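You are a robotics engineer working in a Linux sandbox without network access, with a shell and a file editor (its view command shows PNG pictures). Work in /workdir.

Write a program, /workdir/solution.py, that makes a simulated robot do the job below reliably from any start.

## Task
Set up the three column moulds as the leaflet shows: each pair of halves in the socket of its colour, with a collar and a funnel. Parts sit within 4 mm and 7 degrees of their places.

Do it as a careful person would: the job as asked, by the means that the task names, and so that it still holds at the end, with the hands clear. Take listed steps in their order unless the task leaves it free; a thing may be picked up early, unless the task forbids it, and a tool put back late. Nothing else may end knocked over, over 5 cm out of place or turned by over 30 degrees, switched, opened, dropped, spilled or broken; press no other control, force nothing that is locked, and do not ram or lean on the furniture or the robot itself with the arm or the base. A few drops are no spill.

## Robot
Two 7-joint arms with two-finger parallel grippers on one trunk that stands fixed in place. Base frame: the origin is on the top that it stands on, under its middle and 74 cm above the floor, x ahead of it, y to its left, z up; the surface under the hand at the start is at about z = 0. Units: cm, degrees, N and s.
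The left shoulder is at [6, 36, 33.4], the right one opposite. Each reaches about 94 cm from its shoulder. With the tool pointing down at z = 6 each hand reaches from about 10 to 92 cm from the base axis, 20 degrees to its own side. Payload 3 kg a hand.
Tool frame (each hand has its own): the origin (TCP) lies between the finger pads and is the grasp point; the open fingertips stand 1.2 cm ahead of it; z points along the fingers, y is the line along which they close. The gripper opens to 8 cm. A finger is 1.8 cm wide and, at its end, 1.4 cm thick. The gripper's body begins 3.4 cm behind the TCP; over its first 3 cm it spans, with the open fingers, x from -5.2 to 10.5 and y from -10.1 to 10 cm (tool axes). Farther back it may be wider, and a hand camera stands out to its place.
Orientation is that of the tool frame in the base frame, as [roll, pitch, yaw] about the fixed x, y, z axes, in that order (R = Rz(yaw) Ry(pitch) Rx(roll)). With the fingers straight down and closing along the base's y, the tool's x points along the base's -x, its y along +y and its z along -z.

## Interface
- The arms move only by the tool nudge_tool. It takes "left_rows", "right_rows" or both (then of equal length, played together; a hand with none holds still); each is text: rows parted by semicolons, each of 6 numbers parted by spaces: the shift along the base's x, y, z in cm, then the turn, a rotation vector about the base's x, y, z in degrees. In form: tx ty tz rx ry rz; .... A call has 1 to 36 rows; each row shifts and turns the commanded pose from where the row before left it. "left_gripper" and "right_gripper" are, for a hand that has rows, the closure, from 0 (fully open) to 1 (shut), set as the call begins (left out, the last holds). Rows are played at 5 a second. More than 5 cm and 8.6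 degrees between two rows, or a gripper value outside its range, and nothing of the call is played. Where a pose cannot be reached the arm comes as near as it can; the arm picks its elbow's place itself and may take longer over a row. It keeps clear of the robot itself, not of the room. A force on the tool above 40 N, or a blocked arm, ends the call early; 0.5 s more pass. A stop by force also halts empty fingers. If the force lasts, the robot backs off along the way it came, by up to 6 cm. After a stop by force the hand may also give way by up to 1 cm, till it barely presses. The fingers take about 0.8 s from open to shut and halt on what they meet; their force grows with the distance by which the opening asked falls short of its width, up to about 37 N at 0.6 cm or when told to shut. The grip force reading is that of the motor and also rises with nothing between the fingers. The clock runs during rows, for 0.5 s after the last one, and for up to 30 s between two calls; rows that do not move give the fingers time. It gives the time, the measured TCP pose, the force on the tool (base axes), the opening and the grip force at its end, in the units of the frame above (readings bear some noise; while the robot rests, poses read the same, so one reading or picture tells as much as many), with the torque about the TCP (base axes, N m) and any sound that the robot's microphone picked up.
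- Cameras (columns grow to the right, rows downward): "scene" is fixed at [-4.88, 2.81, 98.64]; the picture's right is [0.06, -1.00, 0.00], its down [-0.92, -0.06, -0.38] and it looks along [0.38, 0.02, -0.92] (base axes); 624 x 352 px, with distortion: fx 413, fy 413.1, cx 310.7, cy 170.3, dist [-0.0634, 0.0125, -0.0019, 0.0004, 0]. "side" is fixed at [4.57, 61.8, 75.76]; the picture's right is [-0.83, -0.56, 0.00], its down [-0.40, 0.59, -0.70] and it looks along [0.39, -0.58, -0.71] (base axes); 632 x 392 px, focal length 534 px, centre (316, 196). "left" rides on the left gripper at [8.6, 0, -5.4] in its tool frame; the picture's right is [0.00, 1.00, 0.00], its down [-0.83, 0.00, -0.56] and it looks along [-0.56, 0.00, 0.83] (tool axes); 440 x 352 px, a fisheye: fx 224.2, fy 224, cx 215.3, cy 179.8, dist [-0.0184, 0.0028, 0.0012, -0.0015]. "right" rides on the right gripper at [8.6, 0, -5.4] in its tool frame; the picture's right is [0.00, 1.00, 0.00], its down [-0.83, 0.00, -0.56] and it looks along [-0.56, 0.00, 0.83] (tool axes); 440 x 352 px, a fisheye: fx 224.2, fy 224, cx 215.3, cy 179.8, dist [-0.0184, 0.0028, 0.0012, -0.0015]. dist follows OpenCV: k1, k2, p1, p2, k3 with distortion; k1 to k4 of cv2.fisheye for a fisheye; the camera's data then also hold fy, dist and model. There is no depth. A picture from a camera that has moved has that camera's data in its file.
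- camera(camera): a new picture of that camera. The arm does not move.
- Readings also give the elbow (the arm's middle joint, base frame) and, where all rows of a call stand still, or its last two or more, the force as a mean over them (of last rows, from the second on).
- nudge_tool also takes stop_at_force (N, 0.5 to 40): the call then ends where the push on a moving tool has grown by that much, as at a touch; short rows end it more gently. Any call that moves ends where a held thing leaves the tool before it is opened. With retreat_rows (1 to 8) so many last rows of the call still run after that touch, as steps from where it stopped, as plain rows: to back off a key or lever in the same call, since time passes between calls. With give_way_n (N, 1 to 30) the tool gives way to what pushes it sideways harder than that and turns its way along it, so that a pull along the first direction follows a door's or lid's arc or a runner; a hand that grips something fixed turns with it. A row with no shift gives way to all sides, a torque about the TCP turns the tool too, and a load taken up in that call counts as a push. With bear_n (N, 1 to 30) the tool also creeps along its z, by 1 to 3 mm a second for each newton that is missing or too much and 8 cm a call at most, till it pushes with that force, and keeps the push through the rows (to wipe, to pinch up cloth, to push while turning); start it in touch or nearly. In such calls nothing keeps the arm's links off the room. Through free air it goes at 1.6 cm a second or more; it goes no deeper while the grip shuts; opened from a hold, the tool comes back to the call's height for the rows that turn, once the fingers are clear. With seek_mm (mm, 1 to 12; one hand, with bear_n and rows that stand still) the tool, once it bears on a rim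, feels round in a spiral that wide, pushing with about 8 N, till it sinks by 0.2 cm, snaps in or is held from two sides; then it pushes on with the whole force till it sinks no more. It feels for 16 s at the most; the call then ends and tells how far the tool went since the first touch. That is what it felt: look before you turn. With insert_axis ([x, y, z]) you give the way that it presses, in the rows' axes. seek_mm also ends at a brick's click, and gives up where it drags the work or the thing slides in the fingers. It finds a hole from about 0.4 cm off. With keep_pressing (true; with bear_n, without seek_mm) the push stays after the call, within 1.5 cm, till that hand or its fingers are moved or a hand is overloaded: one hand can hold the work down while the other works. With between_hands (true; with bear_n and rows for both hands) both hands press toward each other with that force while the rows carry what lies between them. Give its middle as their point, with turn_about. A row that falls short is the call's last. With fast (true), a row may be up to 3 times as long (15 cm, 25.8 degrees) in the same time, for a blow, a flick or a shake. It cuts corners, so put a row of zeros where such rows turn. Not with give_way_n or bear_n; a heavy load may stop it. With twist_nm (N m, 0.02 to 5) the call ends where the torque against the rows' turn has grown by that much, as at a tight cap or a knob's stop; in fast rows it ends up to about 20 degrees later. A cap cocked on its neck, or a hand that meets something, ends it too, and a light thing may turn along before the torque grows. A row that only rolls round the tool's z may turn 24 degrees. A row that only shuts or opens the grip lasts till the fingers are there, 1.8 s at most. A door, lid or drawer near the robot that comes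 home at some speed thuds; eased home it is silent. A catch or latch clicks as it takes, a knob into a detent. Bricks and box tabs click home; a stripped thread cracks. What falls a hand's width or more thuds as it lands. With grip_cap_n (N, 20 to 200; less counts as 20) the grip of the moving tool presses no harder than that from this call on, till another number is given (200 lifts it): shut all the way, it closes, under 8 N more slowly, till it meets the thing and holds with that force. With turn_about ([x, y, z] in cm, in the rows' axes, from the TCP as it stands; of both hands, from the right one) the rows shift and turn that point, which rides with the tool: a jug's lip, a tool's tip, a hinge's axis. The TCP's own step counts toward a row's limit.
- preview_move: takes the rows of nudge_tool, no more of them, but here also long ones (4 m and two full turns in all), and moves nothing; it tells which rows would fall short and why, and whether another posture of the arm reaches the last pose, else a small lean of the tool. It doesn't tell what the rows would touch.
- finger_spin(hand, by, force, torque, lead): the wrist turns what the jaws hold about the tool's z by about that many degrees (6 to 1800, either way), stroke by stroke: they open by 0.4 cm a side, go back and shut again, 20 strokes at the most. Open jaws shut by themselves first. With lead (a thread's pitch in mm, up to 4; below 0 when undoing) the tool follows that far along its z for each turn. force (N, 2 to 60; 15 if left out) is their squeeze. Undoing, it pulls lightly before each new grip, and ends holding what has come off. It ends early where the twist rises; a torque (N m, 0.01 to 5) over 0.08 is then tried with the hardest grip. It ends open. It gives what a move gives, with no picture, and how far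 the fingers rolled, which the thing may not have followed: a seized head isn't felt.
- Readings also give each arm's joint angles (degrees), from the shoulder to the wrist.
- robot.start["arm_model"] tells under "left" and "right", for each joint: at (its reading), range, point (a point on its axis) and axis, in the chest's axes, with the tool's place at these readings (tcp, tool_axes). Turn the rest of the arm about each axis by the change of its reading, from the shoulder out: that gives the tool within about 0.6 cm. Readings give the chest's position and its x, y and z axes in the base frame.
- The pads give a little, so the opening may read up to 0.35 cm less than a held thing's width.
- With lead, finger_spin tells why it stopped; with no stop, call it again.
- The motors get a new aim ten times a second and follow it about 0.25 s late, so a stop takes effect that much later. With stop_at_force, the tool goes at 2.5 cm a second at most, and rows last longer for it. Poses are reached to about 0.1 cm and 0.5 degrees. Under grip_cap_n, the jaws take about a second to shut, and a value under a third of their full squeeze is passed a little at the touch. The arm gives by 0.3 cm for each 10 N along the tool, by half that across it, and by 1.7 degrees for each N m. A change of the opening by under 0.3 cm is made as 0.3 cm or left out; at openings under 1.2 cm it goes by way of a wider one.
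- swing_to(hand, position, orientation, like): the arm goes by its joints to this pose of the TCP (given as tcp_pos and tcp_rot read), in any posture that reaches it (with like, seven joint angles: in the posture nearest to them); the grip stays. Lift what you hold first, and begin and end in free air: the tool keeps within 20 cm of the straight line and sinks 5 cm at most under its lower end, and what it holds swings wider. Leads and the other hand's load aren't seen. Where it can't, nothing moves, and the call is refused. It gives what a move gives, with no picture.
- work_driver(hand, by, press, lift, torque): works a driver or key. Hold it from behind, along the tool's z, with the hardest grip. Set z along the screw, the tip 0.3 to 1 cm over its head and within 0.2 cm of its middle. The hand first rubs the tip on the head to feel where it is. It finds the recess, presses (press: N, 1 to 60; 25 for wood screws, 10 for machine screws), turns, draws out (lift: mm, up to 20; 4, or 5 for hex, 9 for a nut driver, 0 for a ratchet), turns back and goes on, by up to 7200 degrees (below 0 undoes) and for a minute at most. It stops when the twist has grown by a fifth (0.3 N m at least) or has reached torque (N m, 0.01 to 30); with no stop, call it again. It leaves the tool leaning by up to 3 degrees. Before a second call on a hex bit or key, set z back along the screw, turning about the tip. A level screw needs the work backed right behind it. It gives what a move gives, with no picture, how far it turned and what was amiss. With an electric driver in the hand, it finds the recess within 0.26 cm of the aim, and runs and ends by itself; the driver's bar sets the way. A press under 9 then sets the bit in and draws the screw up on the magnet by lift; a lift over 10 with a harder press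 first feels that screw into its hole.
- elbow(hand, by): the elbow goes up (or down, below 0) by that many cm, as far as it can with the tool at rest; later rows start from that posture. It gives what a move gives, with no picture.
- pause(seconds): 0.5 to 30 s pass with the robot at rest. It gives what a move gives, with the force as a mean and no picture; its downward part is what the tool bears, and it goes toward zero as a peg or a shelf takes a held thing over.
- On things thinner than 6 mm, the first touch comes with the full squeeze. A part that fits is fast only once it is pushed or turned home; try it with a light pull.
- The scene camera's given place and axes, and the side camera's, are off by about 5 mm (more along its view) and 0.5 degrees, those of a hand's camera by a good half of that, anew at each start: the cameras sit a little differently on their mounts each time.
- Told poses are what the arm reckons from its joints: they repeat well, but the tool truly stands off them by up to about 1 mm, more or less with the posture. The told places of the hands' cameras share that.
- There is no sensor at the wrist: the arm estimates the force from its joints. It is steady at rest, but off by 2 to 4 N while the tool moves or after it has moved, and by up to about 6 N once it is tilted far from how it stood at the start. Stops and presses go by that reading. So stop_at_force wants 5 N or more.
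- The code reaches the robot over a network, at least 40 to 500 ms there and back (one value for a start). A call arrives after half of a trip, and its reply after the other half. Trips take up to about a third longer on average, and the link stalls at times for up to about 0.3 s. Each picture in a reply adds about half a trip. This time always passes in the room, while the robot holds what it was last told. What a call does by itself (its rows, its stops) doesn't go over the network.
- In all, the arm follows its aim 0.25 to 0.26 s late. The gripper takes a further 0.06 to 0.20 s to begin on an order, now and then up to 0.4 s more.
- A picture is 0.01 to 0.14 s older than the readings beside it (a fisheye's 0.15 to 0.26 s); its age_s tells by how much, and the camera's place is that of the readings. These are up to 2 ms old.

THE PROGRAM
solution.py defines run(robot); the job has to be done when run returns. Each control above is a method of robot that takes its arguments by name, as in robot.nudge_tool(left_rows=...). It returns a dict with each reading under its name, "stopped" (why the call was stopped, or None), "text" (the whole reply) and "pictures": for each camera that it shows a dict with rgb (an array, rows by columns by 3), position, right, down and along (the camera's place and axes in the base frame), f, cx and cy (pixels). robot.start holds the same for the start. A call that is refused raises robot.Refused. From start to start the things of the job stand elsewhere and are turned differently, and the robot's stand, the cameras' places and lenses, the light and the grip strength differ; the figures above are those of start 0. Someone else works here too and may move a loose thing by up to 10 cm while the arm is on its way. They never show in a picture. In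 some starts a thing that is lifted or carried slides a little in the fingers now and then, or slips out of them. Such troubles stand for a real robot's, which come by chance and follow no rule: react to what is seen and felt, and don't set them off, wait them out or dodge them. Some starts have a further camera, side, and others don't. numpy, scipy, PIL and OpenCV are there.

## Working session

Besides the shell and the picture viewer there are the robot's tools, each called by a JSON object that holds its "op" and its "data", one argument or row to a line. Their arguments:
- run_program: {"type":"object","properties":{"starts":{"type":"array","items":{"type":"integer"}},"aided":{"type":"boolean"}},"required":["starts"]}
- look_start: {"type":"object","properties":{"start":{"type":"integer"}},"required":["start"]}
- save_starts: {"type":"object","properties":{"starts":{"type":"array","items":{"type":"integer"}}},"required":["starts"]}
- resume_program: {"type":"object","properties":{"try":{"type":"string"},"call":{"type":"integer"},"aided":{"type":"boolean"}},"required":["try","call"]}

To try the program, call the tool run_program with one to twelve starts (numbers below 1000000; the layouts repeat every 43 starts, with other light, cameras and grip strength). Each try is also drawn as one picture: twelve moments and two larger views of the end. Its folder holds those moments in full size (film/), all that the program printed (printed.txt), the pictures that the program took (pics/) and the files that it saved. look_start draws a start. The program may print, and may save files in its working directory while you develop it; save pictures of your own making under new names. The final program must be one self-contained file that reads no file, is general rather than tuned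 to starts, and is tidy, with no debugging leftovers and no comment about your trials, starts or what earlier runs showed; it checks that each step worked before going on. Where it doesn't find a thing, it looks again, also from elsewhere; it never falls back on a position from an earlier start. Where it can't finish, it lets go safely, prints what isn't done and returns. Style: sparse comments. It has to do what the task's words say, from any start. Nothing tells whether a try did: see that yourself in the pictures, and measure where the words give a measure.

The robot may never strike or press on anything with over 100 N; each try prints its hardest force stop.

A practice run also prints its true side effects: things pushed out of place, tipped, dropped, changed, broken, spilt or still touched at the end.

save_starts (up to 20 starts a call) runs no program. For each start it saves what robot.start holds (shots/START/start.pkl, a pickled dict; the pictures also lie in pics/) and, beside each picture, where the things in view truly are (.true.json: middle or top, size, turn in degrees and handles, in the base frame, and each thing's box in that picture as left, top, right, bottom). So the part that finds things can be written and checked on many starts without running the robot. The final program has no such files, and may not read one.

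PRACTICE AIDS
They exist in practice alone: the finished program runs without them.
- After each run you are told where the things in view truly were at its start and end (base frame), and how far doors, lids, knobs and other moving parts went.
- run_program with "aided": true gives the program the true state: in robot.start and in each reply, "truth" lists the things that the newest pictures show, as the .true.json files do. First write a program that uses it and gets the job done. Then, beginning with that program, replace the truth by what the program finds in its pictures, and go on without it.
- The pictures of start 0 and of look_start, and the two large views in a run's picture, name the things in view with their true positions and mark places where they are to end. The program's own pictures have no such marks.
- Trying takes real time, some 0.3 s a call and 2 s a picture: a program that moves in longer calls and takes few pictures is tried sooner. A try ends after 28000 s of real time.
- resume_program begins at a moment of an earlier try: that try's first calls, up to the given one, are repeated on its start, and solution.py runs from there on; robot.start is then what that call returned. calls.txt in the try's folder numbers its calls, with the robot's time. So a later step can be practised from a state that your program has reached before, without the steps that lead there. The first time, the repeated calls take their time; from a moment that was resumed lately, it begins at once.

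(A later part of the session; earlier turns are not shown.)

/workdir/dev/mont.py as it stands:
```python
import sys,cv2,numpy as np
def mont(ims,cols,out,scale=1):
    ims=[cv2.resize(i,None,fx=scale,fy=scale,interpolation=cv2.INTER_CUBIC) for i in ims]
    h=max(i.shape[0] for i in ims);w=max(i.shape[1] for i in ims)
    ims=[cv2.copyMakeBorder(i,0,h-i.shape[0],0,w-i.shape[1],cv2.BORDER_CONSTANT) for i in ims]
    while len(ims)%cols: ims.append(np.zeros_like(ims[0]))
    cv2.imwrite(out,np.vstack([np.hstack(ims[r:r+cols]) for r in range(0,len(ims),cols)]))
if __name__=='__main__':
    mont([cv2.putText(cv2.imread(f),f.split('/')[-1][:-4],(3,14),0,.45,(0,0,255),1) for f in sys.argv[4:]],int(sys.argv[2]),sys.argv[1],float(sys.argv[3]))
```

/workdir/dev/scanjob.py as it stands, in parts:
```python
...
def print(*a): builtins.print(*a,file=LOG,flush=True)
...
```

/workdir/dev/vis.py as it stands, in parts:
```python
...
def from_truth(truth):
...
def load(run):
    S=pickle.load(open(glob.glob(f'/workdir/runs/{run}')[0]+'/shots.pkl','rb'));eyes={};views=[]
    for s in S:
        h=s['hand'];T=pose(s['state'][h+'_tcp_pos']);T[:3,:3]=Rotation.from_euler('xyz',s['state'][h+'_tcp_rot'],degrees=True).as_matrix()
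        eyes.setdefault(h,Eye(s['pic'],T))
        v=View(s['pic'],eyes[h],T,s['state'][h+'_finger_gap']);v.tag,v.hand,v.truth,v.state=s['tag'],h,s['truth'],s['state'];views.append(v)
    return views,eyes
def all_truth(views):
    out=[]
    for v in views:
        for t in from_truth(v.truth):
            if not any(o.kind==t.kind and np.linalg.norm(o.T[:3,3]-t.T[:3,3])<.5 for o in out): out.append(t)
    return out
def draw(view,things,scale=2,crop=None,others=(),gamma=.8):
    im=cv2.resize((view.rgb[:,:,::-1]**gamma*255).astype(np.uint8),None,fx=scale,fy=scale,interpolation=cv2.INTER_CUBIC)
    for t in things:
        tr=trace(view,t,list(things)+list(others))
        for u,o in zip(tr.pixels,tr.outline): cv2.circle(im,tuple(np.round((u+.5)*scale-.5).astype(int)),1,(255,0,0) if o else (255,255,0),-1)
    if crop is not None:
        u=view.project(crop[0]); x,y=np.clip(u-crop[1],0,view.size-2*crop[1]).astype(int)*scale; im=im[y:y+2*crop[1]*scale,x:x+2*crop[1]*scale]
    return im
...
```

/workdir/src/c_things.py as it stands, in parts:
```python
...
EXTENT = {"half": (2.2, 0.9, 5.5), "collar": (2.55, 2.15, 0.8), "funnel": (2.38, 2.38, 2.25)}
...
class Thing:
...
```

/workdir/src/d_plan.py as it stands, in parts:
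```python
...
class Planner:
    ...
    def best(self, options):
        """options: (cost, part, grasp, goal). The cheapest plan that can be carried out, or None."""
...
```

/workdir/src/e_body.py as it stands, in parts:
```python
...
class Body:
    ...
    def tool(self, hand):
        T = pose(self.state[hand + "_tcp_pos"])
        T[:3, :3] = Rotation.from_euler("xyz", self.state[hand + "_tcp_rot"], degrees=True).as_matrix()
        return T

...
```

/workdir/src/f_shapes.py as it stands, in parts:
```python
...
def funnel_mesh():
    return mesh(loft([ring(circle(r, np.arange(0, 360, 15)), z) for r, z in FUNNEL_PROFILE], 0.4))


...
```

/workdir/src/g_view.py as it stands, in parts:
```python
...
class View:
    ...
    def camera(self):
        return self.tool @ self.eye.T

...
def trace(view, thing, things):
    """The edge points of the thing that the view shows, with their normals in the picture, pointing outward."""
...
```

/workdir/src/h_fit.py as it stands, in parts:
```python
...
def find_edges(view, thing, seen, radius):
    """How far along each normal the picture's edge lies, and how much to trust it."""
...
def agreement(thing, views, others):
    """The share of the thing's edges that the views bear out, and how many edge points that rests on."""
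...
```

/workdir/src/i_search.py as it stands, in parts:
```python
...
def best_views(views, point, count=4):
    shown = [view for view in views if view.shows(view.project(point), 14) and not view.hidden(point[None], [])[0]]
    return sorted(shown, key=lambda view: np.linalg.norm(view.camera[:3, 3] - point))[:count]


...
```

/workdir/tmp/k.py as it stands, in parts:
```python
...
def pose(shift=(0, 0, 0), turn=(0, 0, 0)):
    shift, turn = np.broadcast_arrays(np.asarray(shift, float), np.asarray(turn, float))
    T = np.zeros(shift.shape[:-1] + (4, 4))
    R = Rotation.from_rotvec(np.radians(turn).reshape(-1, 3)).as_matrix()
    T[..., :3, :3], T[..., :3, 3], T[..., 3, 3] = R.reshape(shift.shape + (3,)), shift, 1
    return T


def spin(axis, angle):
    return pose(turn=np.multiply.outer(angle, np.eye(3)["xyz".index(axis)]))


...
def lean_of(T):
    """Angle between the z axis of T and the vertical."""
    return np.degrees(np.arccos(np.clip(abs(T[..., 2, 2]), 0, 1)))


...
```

```bash
cd /workdir && cat dev/stub0.py dev/scanjob.py dev/vis.py dev/show.py tmp/t6.py; ls runs
```

```text
import time, pickle
NAMES={'column stand':'stand','shell holder':'rack','funnel holder':'tray','column mould leaflet':'leaflet','column collar':'collar','pouring funnel':'funnel'}
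def from_truth(truth):
    out=[]
    for t in truth:
        kind='half' if 'half' in t['name'] else NAMES.get(t['name'])
        if not kind: continue
        c=np.array(t['centre'],float)
        if kind not in EXTENT: c[2]=0
        th=Thing(kind,t['name'].split()[0] if kind=='half' else None,pose(c,(0,0,t['yaw']))); th.tilt=t['tilt']; out.append(th)
    return out

class World:
    def __init__(s,body): s.body=body; s.things=[]
    def solids(s,but=None): return [TABLE]+[b for t in s.things if t is not but for b in t.solids()]
    def top(s,but=None): return max(height_range(t.solids())[1] for t in s.things if t is not but and t.kind!='leaflet')
    def one(s,kind): return next(t for t in s.things if t.kind==kind)
    def work_space(s,hand):
        tall=s.one('leaflet').solids()+[(t.T,np.array(EXTENT[t.kind])) for t in s.things if t.kind in EXTENT and height_range(t.solids())[1]>5.5]
        return Space(hand,PARK,tall,5)
    def travel_space(s,hand,but=None):
        return Space(hand,s.body.joints(HANDS[hand=='left']),s.one('leaflet').solids(),s.top(but))
    def hover(s,tool,part,T):
        low=min(height_range(placed(T,SOLIDS[part.kind]))[0],height_range(placed(tool,HAND_BODY+finger_boxes(8)))[0]-1)
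        own=height_range(placed(T,SOLIDS[part.kind]))[1]-(tool[2,3]-2.5)
        return raised(tool,max(s.top(part)+2.7-low,own+2.7))

SHOTS=[]
def shot(body,hand,tag):
    r=body.robot.camera(camera=hand)
    SHOTS.append(dict(tag=tag,hand=hand,pic=dict(r['pictures'][hand]),state={k:v for k,v in body.state.items() if k not in('pictures','truth','text')},truth=r.get('truth')))
    return r.get('truth')
def say(body,hand,tag,want=None):
    s=body.state
    err='' if want is None else ' err %s %s'%tuple(np.round(v,2) for v in difference(want,body.tool(hand)))
    print(f"  {tag}: t{s['time_s']} {s[hand+'_tcp_pos']} F{s[hand+'_ft_force']} gap {s[hand+'_finger_gap']} {s[hand+'_grasp_force']}{err} {s['stopped'] or ''}")
def truth_of(truth,part,near):
    c=[t for t in from_truth(truth) if t.kind==part.kind and t.colour==part.colour]
    return min(c,key=lambda t:np.linalg.norm(t.T[:3,3]-near[:3,3])) if c else None
def fmt(t): return 'none' if t is None else f"{t.T[:3,3].round(2)} yaw {np.degrees(np.arctan2(t.T[1,0],t.T[0,0])):.1f} tilt {t.tilt}"

def carry(body,world,plan,colour):
    hand,part,grasp,goal=plan
    other=HANDS[hand=='left']
    if travel(body.joints(other),PARK)>10: body.swing(other,PARK,world.travel_space(other))
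    tool=part.T@grasp.tool; top=world.hover(tool,part,part.T)
    q=world.work_space(hand).entry([top,tool],body.joints(hand))[1]
    body.swing(hand,q,world.travel_space(hand)); body.grip(hand,grasp.opening); say(body,hand,'hover',top)
    seen=truth_of(shot(body,hand,'hover'),part,part.T)
    if seen is None or np.linalg.norm(seen.T[:3,3]-part.T[:3,3])>.3: raise Setback('moved at hover: '+fmt(seen))
    body.move(hand,raised(tool,4)); say(body,hand,'near',raised(tool,4))
    seen=truth_of(shot(body,hand,'near'),part,part.T)
    if seen is None or np.linalg.norm(seen.T[:3,3]-part.T[:3,3])>.3: body.move(hand,top); raise Setback('moved: '+fmt(seen))
    body.move(hand,raised(tool,2)); body.feel(hand,tool,step=.5,force=8); say(body,hand,'down',tool)
    body.grip(hand,0); say(body,hand,'shut',tool)
    held=np.linalg.inv(body.tool(hand))@part.T
    body.move(hand,raised(body.tool(hand),2.5),step=1); say(body,hand,'lift')
    body.move(hand,top); say(body,hand,'top',top)
    tool=goal@np.linalg.inv(held); top=world.hover(tool,part,goal)
    q=world.work_space(hand).entry([top,tool],body.joints(hand))[1]
    load=apply(held,CORNERS*EXTENT[part.kind])
    body.swing(hand,q,world.travel_space(hand,part),load); body.grip(hand,0); say(body,hand,'over',top)
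    seen=truth_of(shot(body,hand,'over'),part,body.tool(hand)@held); print('   held',fmt(seen),'expected',(body.tool(hand)@held)[:3,3].round(2))
    if body.opening(hand)<grasp.width-.8: raise Setback('lost')
    st=truth_of(SHOTS[-1]['truth'],world.one('stand'),goal)
    if np.linalg.norm(st.T[:3,3]-world.one('stand').T[:3,3])>.15: print('STAND MOVED',fmt(st)); goal=st.T@np.linalg.inv(world.one('stand').T)@goal; tool=goal@np.linalg.inv(held); top=world.hover(tool,part,goal); raise Setback('stand')
    depth={'half':2.0,'collar':1.8,'funnel':1.7}[part.kind]
    partner=part.kind=='half' and any(t.seat==colour for t in world.things)
    side=goal[:3,1]*(.5 if partner else 0)
    body.move(hand,displaced(top,side),displaced(raised(tool,depth+2.5),side)); say(body,hand,'above',displaced(raised(tool,depth+2.5),side))
    seen=truth_of(shot(body,hand,'above'),part,body.tool(hand)@held); print('   held',fmt(seen),'expected',(body.tool(hand)@held)[:3,3].round(2))
    fix=(body.tool(hand)@held)[:3,3]-seen.T[:3,3]
    tool=displaced(tool,fix)
    body.move(hand,raised(tool,depth+.6),step=.6); say(body,hand,'mouth',raised(tool,depth+.6))
    seen=truth_of(shot(body,hand,'mouth'),part,body.tool(hand)@held); print('   held',fmt(seen),'goal',goal[:3,3].round(2))
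    touched=body.feel(hand,raised(tool,-.6 if part.kind!='funnel' else -1.5)); say(body,hand,'in',tool)
    seen=truth_of(shot(body,hand,'in'),part,body.tool(hand)@held); print('   held',fmt(seen),'goal',goal[:3,3].round(2))
    body.grip(hand,grasp.opening); say(body,hand,'open')
    body.move(hand,raised(body.tool(hand),4),step=1)
    seen=truth_of(shot(body,hand,'after'),part,goal); print('   after',fmt(seen),'goal',goal[:3,3].round(2))
    body.move(hand,top)
    if np.linalg.norm(seen.T[:3,3]-goal[:3,3])>.4: raise Setback('not seated')
    part.T=goal; part.seat=colour


def scan(body,hand,space,point,height,yaws,tag):
    todo=[]
    for yaw in yaws:
        opts=[space.entry([pose((*point,height),(0,0,yaw+d))@DOWN@pose((3,0,0))],body.joints(hand)) for d in(0,20,-20)]
        c,q=min(((c+k*.5,q) for k,(c,q) in enumerate(opts)),key=lambda o:o[0])
        if q is not None: todo.append(tool_at(hand,q))
    while todo:
        opts=[space.entry([T],body.joints(hand)) for T in todo]
        k=int(np.argmin([travel(body.joints(hand),q) for c,q in opts])); todo.pop(k)
        body.swing(hand,opts[k][1],space); body.grip(hand,8); shot(body,hand,tag); print(hand,tag,body.state['time_s'],body.tool(hand)[:3,3].round(1),body.joints(hand))


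LOG=open('log.txt','w')
import builtins
def print(*a): builtins.print(*a,file=LOG,flush=True)
def survey(body,world,hands=HANDS,close=True,tag=''):
    wall=[box((62,90),90,(0,150))]
    for hand in HANDS:
        T=body.tool(hand)
        if T[2,3]<33: body.move(hand,raised(T,34-T[2,3]))
    for hand in hands:
        other=HANDS[hand=='left']
        if travel(body.joints(other),PARK)>10: body.swing(other,PARK,Space(other,body.joints(hand),wall,27))
        space=Space(hand,PARK,wall,27)
        scan(body,hand,space,(32,0),32,(60,180,300),tag+'mid')
        scan(body,hand,space,(30,-28 if hand=='left' else 30),32,(60,180,300),tag+'side')
        if close:
            st=from_truth(SHOTS[-4]['truth']); st=[t for t in st if t.kind=='stand'][0]
            yaw=np.degrees(np.arctan2(st.T[1,0],st.T[0,0]))
            scan(body,hand,Space(hand,PARK,world.one('leaflet').solids(),12),st.T[:2,3],17,(yaw+90,yaw-90),'stand')
            body.move(hand,raised(body.tool(hand),16))
    things=[]
    for s in SHOTS[::-1][:16 if close else 6*len(hands)]:
        for t in from_truth(s['truth']):
            if not any(o.kind==t.kind and np.linalg.norm(o.T[:3,3]-t.T[:3,3])<.5 for o in things): things.append(t)
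    things+=[t for t in world.things if t.kind not in EXTENT and not any(o.kind==t.kind for o in things)]
    world.things=things
    for t in things:
        for c in COLOURS:
            if t.kind in EXTENT and any(np.linalg.norm(g[:3,3]-t.T[:3,3])<.5 for g in seats(t.kind,c,world.one('stand'))): t.seat=c
    print('SURVEY',[(str(t),fmt(t),t.seat) for t in things if t.kind in EXTENT or t.kind=='stand'])

def run(robot):
    np.set_printoptions(suppress=True)
    body=Body(robot); world=World(body); world.things=from_truth(robot.start['truth'])
    try:
        for hand in HANDS:
            T=body.tool(hand); body.move(hand,raised(T,42-T[2,3]))
        survey(body,world)
        for kind,colour in [('half',c) for c in COLOURS for _ in 'ab']+[(k,c) for k in('collar','funnel') for c in COLOURS]:
            if kind!='half' and sum(t.seat==colour for t in world.things)<2+(kind=='funnel'): continue
            for attempt in range(3):
                t0=time.time()
                goals=seats(kind,colour,world.one('stand'))
                goals=[g for g in goals if not any(t.seat and t.kind==kind and np.linalg.norm(t.T[:3,3]-g[:3,3])<.9 for t in world.things)]
                parts=[t for t in world.things if t.kind==kind and not t.seat and t.colour in(None,colour) and t.tilt<3]
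                P=Planner(world,body); plan=P.best([(0,p,g,goal) for p in parts for g in GRASPS[kind] if g.fits for goal in goals])
                if plan is None: print('no plan',kind,colour); break
                print(kind,colour,plan.hand,plan.part.T[:3,3].round(1),'width',plan.grasp.width,'at',plan.grasp.tool[:3,3].round(2),'lean',lean_of(plan.grasp.tool).round(),'cost',round(P.cost,1),'plan time',round(time.time()-t0,1))
                try: carry(body,world,plan,colour); break
                except Setback as e:
                    print('SETBACK',e); say(body,plan.hand,'state')
                    shot(body,plan.hand,'trouble'); body.grip(plan.hand,min(body.opening(plan.hand)+1,8))
                    survey(body,world,close=False,tag='re')
        for hand in HANDS: body.swing(hand,PARK,world.travel_space(hand))
    except Exception:
        import traceback; print(traceback.format_exc())
    finally:
        pickle.dump(SHOTS,open('shots.pkl','wb'))
import sys,pickle,time,glob,json
sys.path.insert(0,'/workdir/dev')
from mont import mont
PARTS=sorted(glob.glob('/workdir/src/[a-y]_*.py'))
exec(''.join(open(f).read() for f in PARTS))
np.set_printoptions(suppress=True,precision=2,linewidth=160)
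NAMES={'column stand':'stand','shell holder':'rack','funnel holder':'tray','column mould leaflet':'leaflet','column collar':'collar','pouring funnel':'funnel'}
def from_truth(truth):
    out=[]
    for t in truth:
        kind='half' if 'half' in t['name'] else NAMES.get(t['name'])
        if not kind: continue
        c=np.array(t['centre'],float)
        if kind not in EXTENT: c[2]=0
        th=Thing(kind,t['name'].split()[0] if kind=='half' else None,pose(c,(0,0,t['yaw']+90*(kind=='leaflet')*0))); th.tilt=t['tilt']; out.append(th)
    return out
def load(run):
    S=pickle.load(open(glob.glob(f'/workdir/runs/{run}')[0]+'/shots.pkl','rb'));eyes={};views=[]
    for s in S:
        h=s['hand'];T=pose(s['state'][h+'_tcp_pos']);T[:3,:3]=Rotation.from_euler('xyz',s['state'][h+'_tcp_rot'],degrees=True).as_matrix()
        eyes.setdefault(h,Eye(s['pic'],T))
        v=View(s['pic'],eyes[h],T,s['state'][h+'_finger_gap']);v.tag,v.hand,v.truth,v.state=s['tag'],h,s['truth'],s['state'];views.append(v)
    return views,eyes
def all_truth(views):
    out=[]
    for v in views:
        for t in from_truth(v.truth):
            if not any(o.kind==t.kind and np.linalg.norm(o.T[:3,3]-t.T[:3,3])<.5 for o in out): out.append(t)
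    return out
def draw(view,things,scale=2,crop=None,others=(),gamma=.8):
    im=cv2.resize((view.rgb[:,:,::-1]**gamma*255).astype(np.uint8),None,fx=scale,fy=scale,interpolation=cv2.INTER_CUBIC)
    for t in things:
        tr=trace(view,t,list(things)+list(others))
        for u,o in zip(tr.pixels,tr.outline): cv2.circle(im,tuple(np.round((u+.5)*scale-.5).astype(int)),1,(255,0,0) if o else (255,255,0),-1)
    if crop is not None:
        u=view.project(crop[0]); x,y=np.clip(u-crop[1],0,view.size-2*crop[1]).astype(int)*scale; im=im[y:y+2*crop[1]*scale,x:x+2*crop[1]*scale]
    return im
def yaw_of(T): return np.degrees(np.arctan2(T[1,0],T[0,0]))
import sys,pickle,cv2
sys.path.insert(0,'dev')
from mont import mont
S=pickle.load(open(sys.argv[1]+'/shots.pkl','rb'))
idx=[int(a) for a in sys.argv[4:]]
mont([cv2.putText(S[i]['pic']['rgb'][:,:,::-1].copy(),f"{i} {S[i]['tag']}",(3,14),0,.45,(0,0,255),1) for i in idx],int(sys.argv[2]),'tmp/a.png',float(sys.argv[3]))
exec(open('/workdir/dev/vis.py').read())
def err(p,things):
    c=[t for t in things if t.kind==p.kind and t.colour==p.colour]
    if not c: return 'no truth'
    t=min(c,key=lambda t:apart(t.T,p.T)[0]);dy=(yaw_of(p.T)-yaw_of(t.T)+180)%360-180
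    if p.kind in('collar','rack','tray'): dy=(dy+90)%180-90
    if p.kind=='funnel': dy=0
    tl=np.degrees(np.arccos(p.T[2,2] if p.kind!='collar' else abs(p.T[2,2])))
    return np.r_[p.T[:3,3]-t.T[:3,3],dy,tl-t.tilt]
for run in sys.argv[1:]:
    views,eyes=load(run);views=[v for v in views[:16] if v.tag in('mid','side','stand')];truth=all_truth(views);t0=time.time()
    first=[v for v in views if v.hand=='left' and v.tag=='mid']
    st=find_fixture('stand',evidence(first,COLOURS+('white',)),first,[]);print(run,'stand',err(st,truth),agreement(st,first,[]),round(time.time()-t0,1))
    for h in eyes: fit(st,[v for v in views if v.hand==h and v.tag!='side'],[],UPRIGHT,(8,6,4,3,2,1.5,1.5),eye=eyes[h])
    found=evidence(views,COLOURS+('funnel','collar','wood','white'));things=[st];print(' volume',round(time.time()-t0,1))
    for k in('leaflet','rack','tray'):
        t=find_fixture(k,found,views,things);print(' ',k,err(t,truth),np.round(agreement(t,views,things),2),round(time.time()-t0,1));things.append(t)
    cells=cell_places(np.arange(np.prod(GRID_SIZE)));vague=np.zeros(len(cells),np.float32);low=cells[:,2]<3.4
    vague[low]=.4*(point_gap(cells[low],[b for t in things if t.kind!='leaflet' for b in t.solids()])==0)
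    for (k,c),n in PART_COUNT.items():
        ps=find_parts(k,c,n+1,found[c or k],vague,views,things)
        for p in ps: print(' ',p,round(p.score,2),err(p,truth))
        things+=ps[:n]
    print(' time',round(time.time()-t0,1))
002_start1
005_start0
006_start0
007_start0
008_start0
009_start12
009_start15
009_start39
009_start42
010_start45
010_start47
010_start53
010_start57
010_start61
010_start66
010_start68
010_start76
010_start78
010_start84
```

View /workdir/start0/pics/000_scene.png

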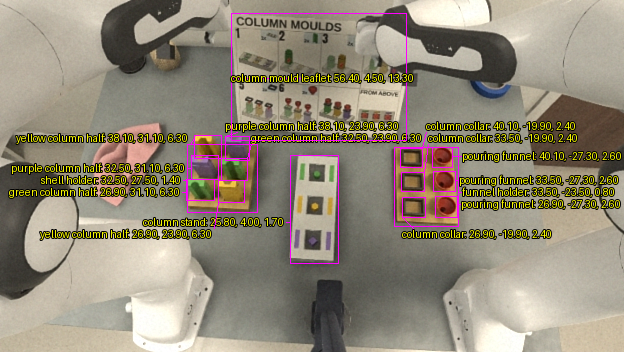

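```bash
cd /workdir && cat > tmp/t7.py <<'E'
exec(open('/workdir/dev/vis.py').read())
for run in ['008_start0','010_start57','010_start76']:
    S=pickle.load(open(f'runs/{run}/shots.pkl','rb'))
    print(run,[(i,s['tag'],s['hand'][0]) for i,s in enumerate(S)][-24:])
E
python tmp/t7.py
```

```text
008_start0 [(60, 'mouth', 'l'), (61, 'in', 'l'), (62, 'after', 'l'), (63, 'hover', 'l'), (64, 'near', 'l'), (65, 'over', 'l'), (66, 'above', 'l'), (67, 'mouth', 'l'), (68, 'in', 'l'), (69, 'after', 'l'), (70, 'hover', 'l'), (71, 'near', 'l'), (72, 'over', 'l'), (73, 'above', 'l'), (74, 'mouth', 'l'), (75, 'in', 'l'), (76, 'after', 'l'), (77, 'hover', 'l'), (78, 'near', 'l'), (79, 'over', 'l'), (80, 'above', 'l'), (81, 'mouth', 'l'), (82, 'in', 'l'), (83, 'after', 'l')]
010_start57 [(76, 'mouth', 'l'), (77, 'in', 'l'), (78, 'after', 'l'), (79, 'hover', 'l'), (80, 'near', 'l'), (81, 'over', 'l'), (82, 'above', 'l'), (83, 'mouth', 'l'), (84, 'in', 'l'), (85, 'after', 'l'), (86, 'hover', 'l'), (87, 'near', 'l'), (88, 'over', 'l'), (89, 'above', 'l'), (90, 'mouth', 'l'), (91, 'in', 'l'), (92, 'after', 'l'), (93, 'hover', 'l'), (94, 'near', 'l'), (95, 'over', 'l'), (96, 'above', 'l'), (97, 'mouth', 'l'), (98, 'in', 'l'), (99, 'after', 'l')]
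010_start76 [(76, 'mouth', 'l'), (77, 'in', 'l'), (78, 'after', 'l'), (79, 'hover', 'l'), (80, 'near', 'l'), (81, 'over', 'l'), (82, 'above', 'l'), (83, 'mouth', 'l'), (84, 'in', 'l'), (85, 'after', 'l'), (86, 'hover', 'l'), (87, 'near', 'l'), (88, 'over', 'l'), (89, 'above', 'l'), (90, 'mouth', 'l'), (91, 'in', 'l'), (92, 'after', 'l'), (93, 'hover', 'l'), (94, 'near', 'l'), (95, 'over', 'l'), (96, 'above', 'l'), (97, 'mouth', 'l'), (98, 'in', 'l'), (99, 'after', 'l')]
```

```bash
cd /workdir && python dev/show.py runs/010_start76 3 1.3 86 87 88 89 90 92
```

```text
(no output)
```

View /workdir/tmp/a.png

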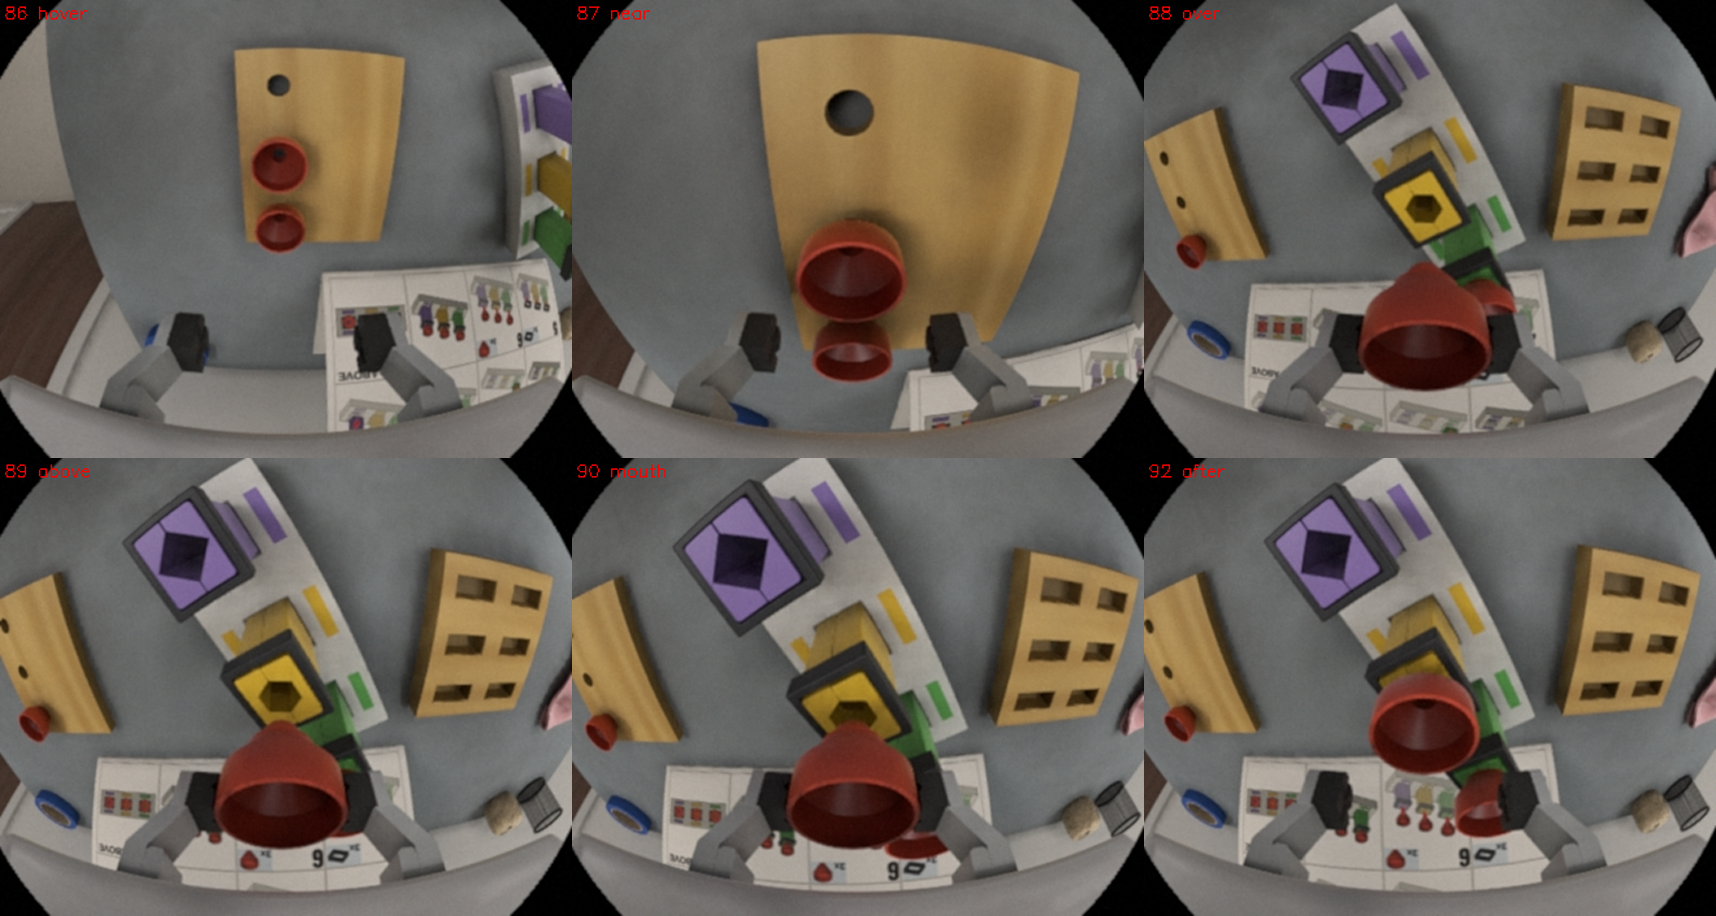

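```bash
cd /workdir && cat >> dev/vis.py <<'E'
def calibrated(run):
    views,eyes=load(run);truth=all_truth(views[:16]);st=[t for t in truth if t.kind=='stand'][0]
    for h in eyes:
        vs=[v for v in views[:16] if v.hand==h and v.tag in('mid','stand')]
        if vs: fit(st,vs,[],UPRIGHT,(8,6,4,3,2,1.5,1.5),eye=eyes[h])
    return views,eyes,truth
E
cat > tmp/t7.py <<'E'
exec(open('/workdir/dev/vis.py').read())
ims=[]
views,eyes,truth=calibrated('010_start76')
for i in (80,87,88,90,92,99):
    v=views[i];fs=[t for t in from_truth(v.truth) if t.kind=='funnel']
    f=min(fs,key=lambda t:np.linalg.norm(t.T[:3,3]-v.tool[:3,3]))
    print(f.T[:3,3],f.tilt)
    ims.append(draw(v,[f],4,(f.T[:3,3],65),gamma=.6))
mont(ims,3,'tmp/a.png',1)
for r in ['009_start12','009_start15','009_start39','009_start42','010_start45','010_start47','010_start53','010_start57','010_start61','010_start66','010_start68','010_start76','010_start78','010_start84']:
    S=pickle.load(open(f'runs/{r}/shots.pkl','rb'))
    class V: pass
    vs=[]
    for s in S[:16]:
        v=V();v.truth=s['truth'];vs.append(v)
    print(r,[(str(t),t.T[:3,3].round(1).tolist(),t.tilt) for t in all_truth(vs) if t.kind in EXTENT and (t.tilt>3 or t.T[2,3]<{'half':6,'collar':2.3,'funnel':2.5}[t.kind])])
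E
python tmp/t7.py
```

```text
[ 26.4 -32.4   2.3] 0
[ 33.2 -26.7   2.6] 0
[31.   6.3 20.3] 0
[31.   6.2 15.5] 0
[31.   6.1 13.2] 0
[23.5  2.4 13.2] 0
009_start12 [('funnel', [18.8, -35.0, 1.8], 61), ('yellow half', [21.9, 18.9, 5.5], 0), ('collar', [38.8, -19.7, 1.8], 23)]
009_start15 [('collar', [17.5, -11.8, 1.9], 34), ('funnel', [20.8, -25.1, 1.8], 64)]
009_start39 [('funnel', [26.7, -37.5, 2.3], 0), ('collar', [44.3, -25.6, 2.1], 30)]
009_start42 [('funnel', [18.7, -27.9, 2.3], 0), ('yellow half', [18.2, 24.8, 5.5], 0), ('funnel', [35.8, -27.9, 2.3], 0)]
010_start45 [('collar', [22.8, -24.2, 2.2], 26)]
010_start47 [('funnel', [26.4, -30.3, 1.8], 64), ('funnel', [43.5, -27.9, 2.3], 0)]
010_start53 []
010_start57 [('yellow half', [36.1, 40.5, 5.5], 0)]
010_start61 []
010_start66 [('yellow half', [24.8, 31.1, 5.5], 0), ('funnel', [37.9, -37.9, 2.3], 0)]
010_start68 [('funnel', [28.0, -37.2, 2.3], 10)]
010_start76 [('funnel', [26.4, -32.4, 2.3], 0), ('yellow half', [42.1, 21.9, 5.5], 0)]
010_start78 [('collar', [33.6, -16.8, 1.9], 21)]
010_start84 []
```

View /workdir/tmp/a.png

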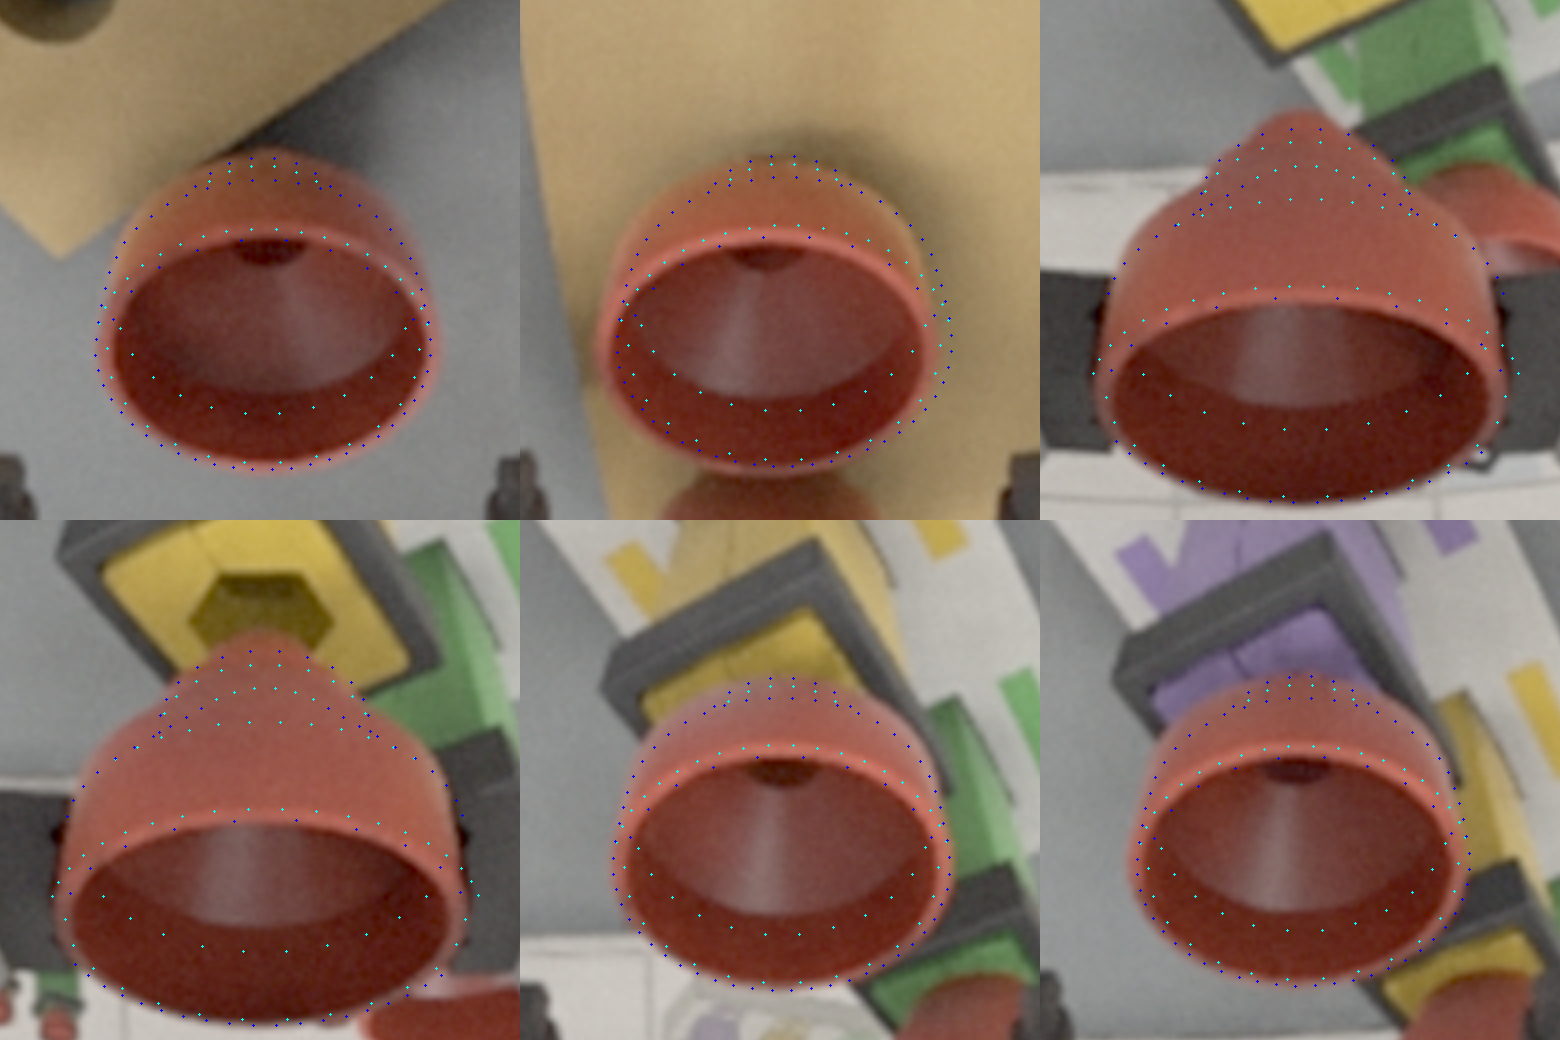

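```bash
cd /workdir && cat > tmp/t7.py <<'E'
exec(open('/workdir/dev/vis.py').read())
ims=[]
for run in ('009_start15','010_start47'):
    views,eyes,truth=calibrated(run)
    f=[t for t in truth if t.kind=='funnel' and t.tilt>50][0]
    for v in best_views(views[:16],f.T[:3,3],4):
        print(np.linalg.norm(v.camera[:3,3]-f.T[:3,3]))
        ims.append(draw(v,[],7,(f.T[:3,3],28),gamma=.6))
mont(ims,4,'tmp/a.png',1)
E
python tmp/t7.py; python - <<'E'
import json
for t in json.load(open('/workdir/shots/0/pics/000_scene.true.json')) if False else []: pass
import glob
f=glob.glob('/workdir/shots/0/**/*scene*.true.json',recursive=True)[0]
d=json.load(open(f))
for t in (d if isinstance(d,list) else d.get('things',d)):
    if 'funnel' in t['name'] or 'collar' in t['name']: print(t)
E
```

```text
37.28469105826221
37.90673326403893
42.186446794249
47.74454910490548
36.47306347582076
37.86355718675408
38.872240631202466
49.81825195261886
{'name': 'column collar', 'centre': [26.9, -19.9, 2.4], 'size': [5.1, 4.3, 1.6], 'yaw': -90.0, 'tilt': 0, 'foot_top_z': [1.6, 3.2], 'box': [402, 197, 425, 217]}
{'name': 'pouring funnel', 'centre': [26.9, -27.3, 2.6], 'size': [4.8, 4.6, 4.5], 'yaw': 90.0, 'tilt': 0, 'foot_top_z': [0.3, 4.8], 'box': [435, 196, 457, 217]}
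{'name': 'column collar', 'centre': [33.5, -19.9, 2.4], 'size': [5.1, 4.3, 1.6], 'yaw': -90.0, 'tilt': 0, 'foot_top_z': [1.6, 3.2], 'box': [401, 172, 424, 191]}
{'name': 'pouring funnel', 'centre': [33.5, -27.3, 2.6], 'size': [4.8, 4.6, 4.5], 'yaw': 90.0, 'tilt': 0, 'foot_top_z': [0.3, 4.8], 'box': [433, 171, 455, 191]}
{'name': 'column collar', 'centre': [40.1, -19.9, 2.4], 'size': [5.1, 4.3, 1.6], 'yaw': -90.0, 'tilt': 0, 'foot_top_z': [1.6, 3.2], 'box': [400, 148, 422, 167]}
{'name': 'pouring funnel', 'centre': [40.1, -27.3, 2.6], 'size': [4.8, 4.6, 4.5], 'yaw': 90.0, 'tilt': 0, 'foot_top_z': [0.3, 4.8], 'box': [432, 147, 452, 167]}
{'name': 'funnel holder', 'centre': [33.5, -23.5, 0.8], 'size': [15.0, 20.0, 1.6], 'yaw': -90.0, 'tilt': 0, 'foot_top_z': [0.0, 1.6], 'box': [394, 147, 458, 226]}
```

View /workdir/tmp/a.png

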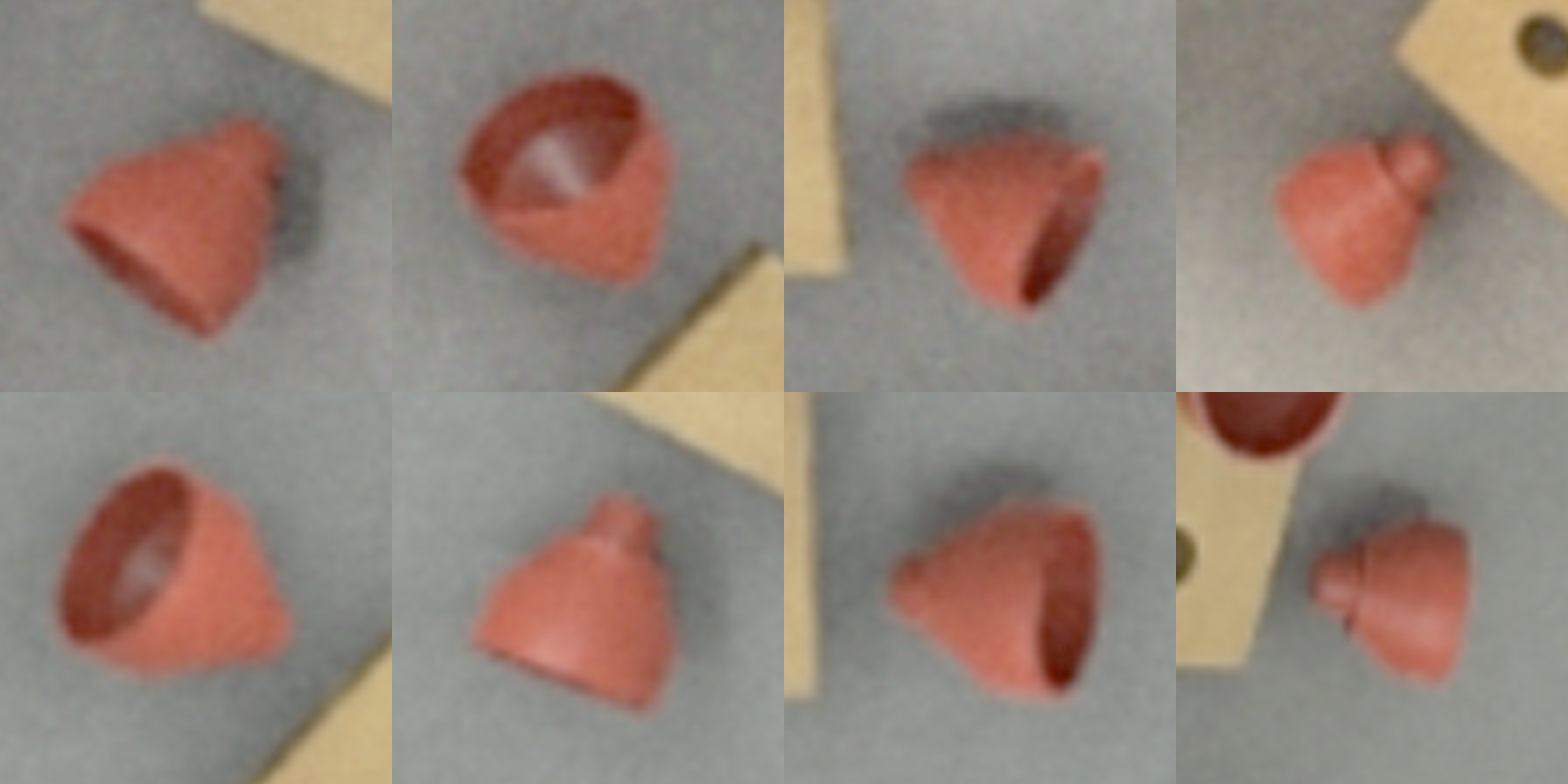

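```bash
cd /workdir && cat > tmp/t7.py <<'E'
exec(open('/workdir/dev/vis.py').read())
from scipy.optimize import minimize
cases=[]
for run in ('010_start76','010_start57'):
    views,eyes,truth=calibrated(run)
    for i in (80,81,82,83,85,87,88,89,90,92,94,95,96,97,99):
        v=views[i];ts=from_truth(v.truth);fs=[t for t in ts if t.kind=='funnel']
        f=min(fs,key=lambda t:np.linalg.norm(t.T[:3,3]-v.tool[:3,3]))
        if f.tilt<1: cases.append((f,[v],[t for t in ts if t is not f and t.kind!='leaflet'],(.05,.05,.03,.3,.3,.01)))
for run in ('009_start15','010_start47','009_start12'):
    views,eyes,truth=calibrated(run)
    f=[t for t in truth if t.kind=='funnel' and t.tilt>50][0];vs=best_views(views[:16],f.T[:3,3],6)
    c=f.T[:3,3].copy();best=None
    for a in range(0,360,30):
        g=Thing('funnel',None,pose(c)@spin('z',a)@spin('y',f.tilt));fit(g,vs,[],(.05,.05,.05,8,8,15),(4,3,2,1.5));s=agreement(g,vs,[])[0]
        if best is None or s>best[0]: best=(s,g)
    cases.append((best[1],vs,[],(.04,.04,.04,1,1,2)));print(best[0],lean_of(best[1].T),f.tilt)
def setp(p):
    global FUNNEL_PROFILE
    rs,zs,rsh,zm,rm,rt,ri,zi,rim=p
    FUNNEL_PROFILE=((0.5,-1.5),(0.5,-2.25),(rs,-2.25),(rs,zs),(rsh,zs),(rm,zm),(rt,2.25),(ri,2.25),(rim,zi),(0.5,-1),(0.5,-1.5))
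    MESHES['funnel',None]=funnel_mesh()
def cost(p,refit=False):
    setp(p);tot=0
    for f,vs,o,sp in cases:
        if refit:
            g=Thing('funnel',None,f.T0 if hasattr(f,'T0') else f.T);f.T0=g.T;fit(g,vs,o,sp,(3,2,1.5));f.T=g.T
        for v in vs:
            seen=trace(v,f,o);miss,trust=find_edges(v,f,seen,3)
            w=seen.weight*np.where(seen.outline,1,.5);tot+=(w*trust)@np.exp(-(miss/1.2)**2)/w.sum()
    return -tot
p=np.array([.75,-.95,1.3,.85,2.25,2.35,2.15,.9,2.1])
for it in range(4):
    cost(p,True)
    for k in range(len(p)):
        ds=np.array([-.2,-.1,-.05,-.02,0,.02,.05,.1,.2])/(1+it/2);cs=[cost(p+d*np.eye(len(p))[k]) for d in ds];p[k]+=ds[np.argmin(cs)]
    print(p,min(cs))
ims=[draw(vs[0],[f],4,(f.T[:3,3],55),o,gamma=.6) for f,vs,o,sp in cases[:4]+cases[15:17]+cases[-3:-1]]
mont(ims,4,'tmp/a.png',1)
E
time python tmp/t7.py
```

```text
0.6288724617122605 65.0095491137935 64
0.5996206807278862 65.25065036562854 64
0.6314263777455229 61.97174574152415 61
[ 0.85 -1.15  1.35  0.65  2.27  2.35  2.15  0.85  1.9 ] -28.603902686330425
[ 0.85 -1.02  1.42  0.64  2.28  2.35  2.15  0.98  1.77] -29.942100029699724
[ 0.85 -0.99  1.39  0.59  2.28  2.35  2.15  1.08  1.67] -30.353073033337648
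[ 0.85 -0.99  1.39  0.59  2.28  2.34  2.15  1.08  1.59] -30.41233570674516
real	0m32.843s
user	0m31.833s
sys	0m1.186s
```

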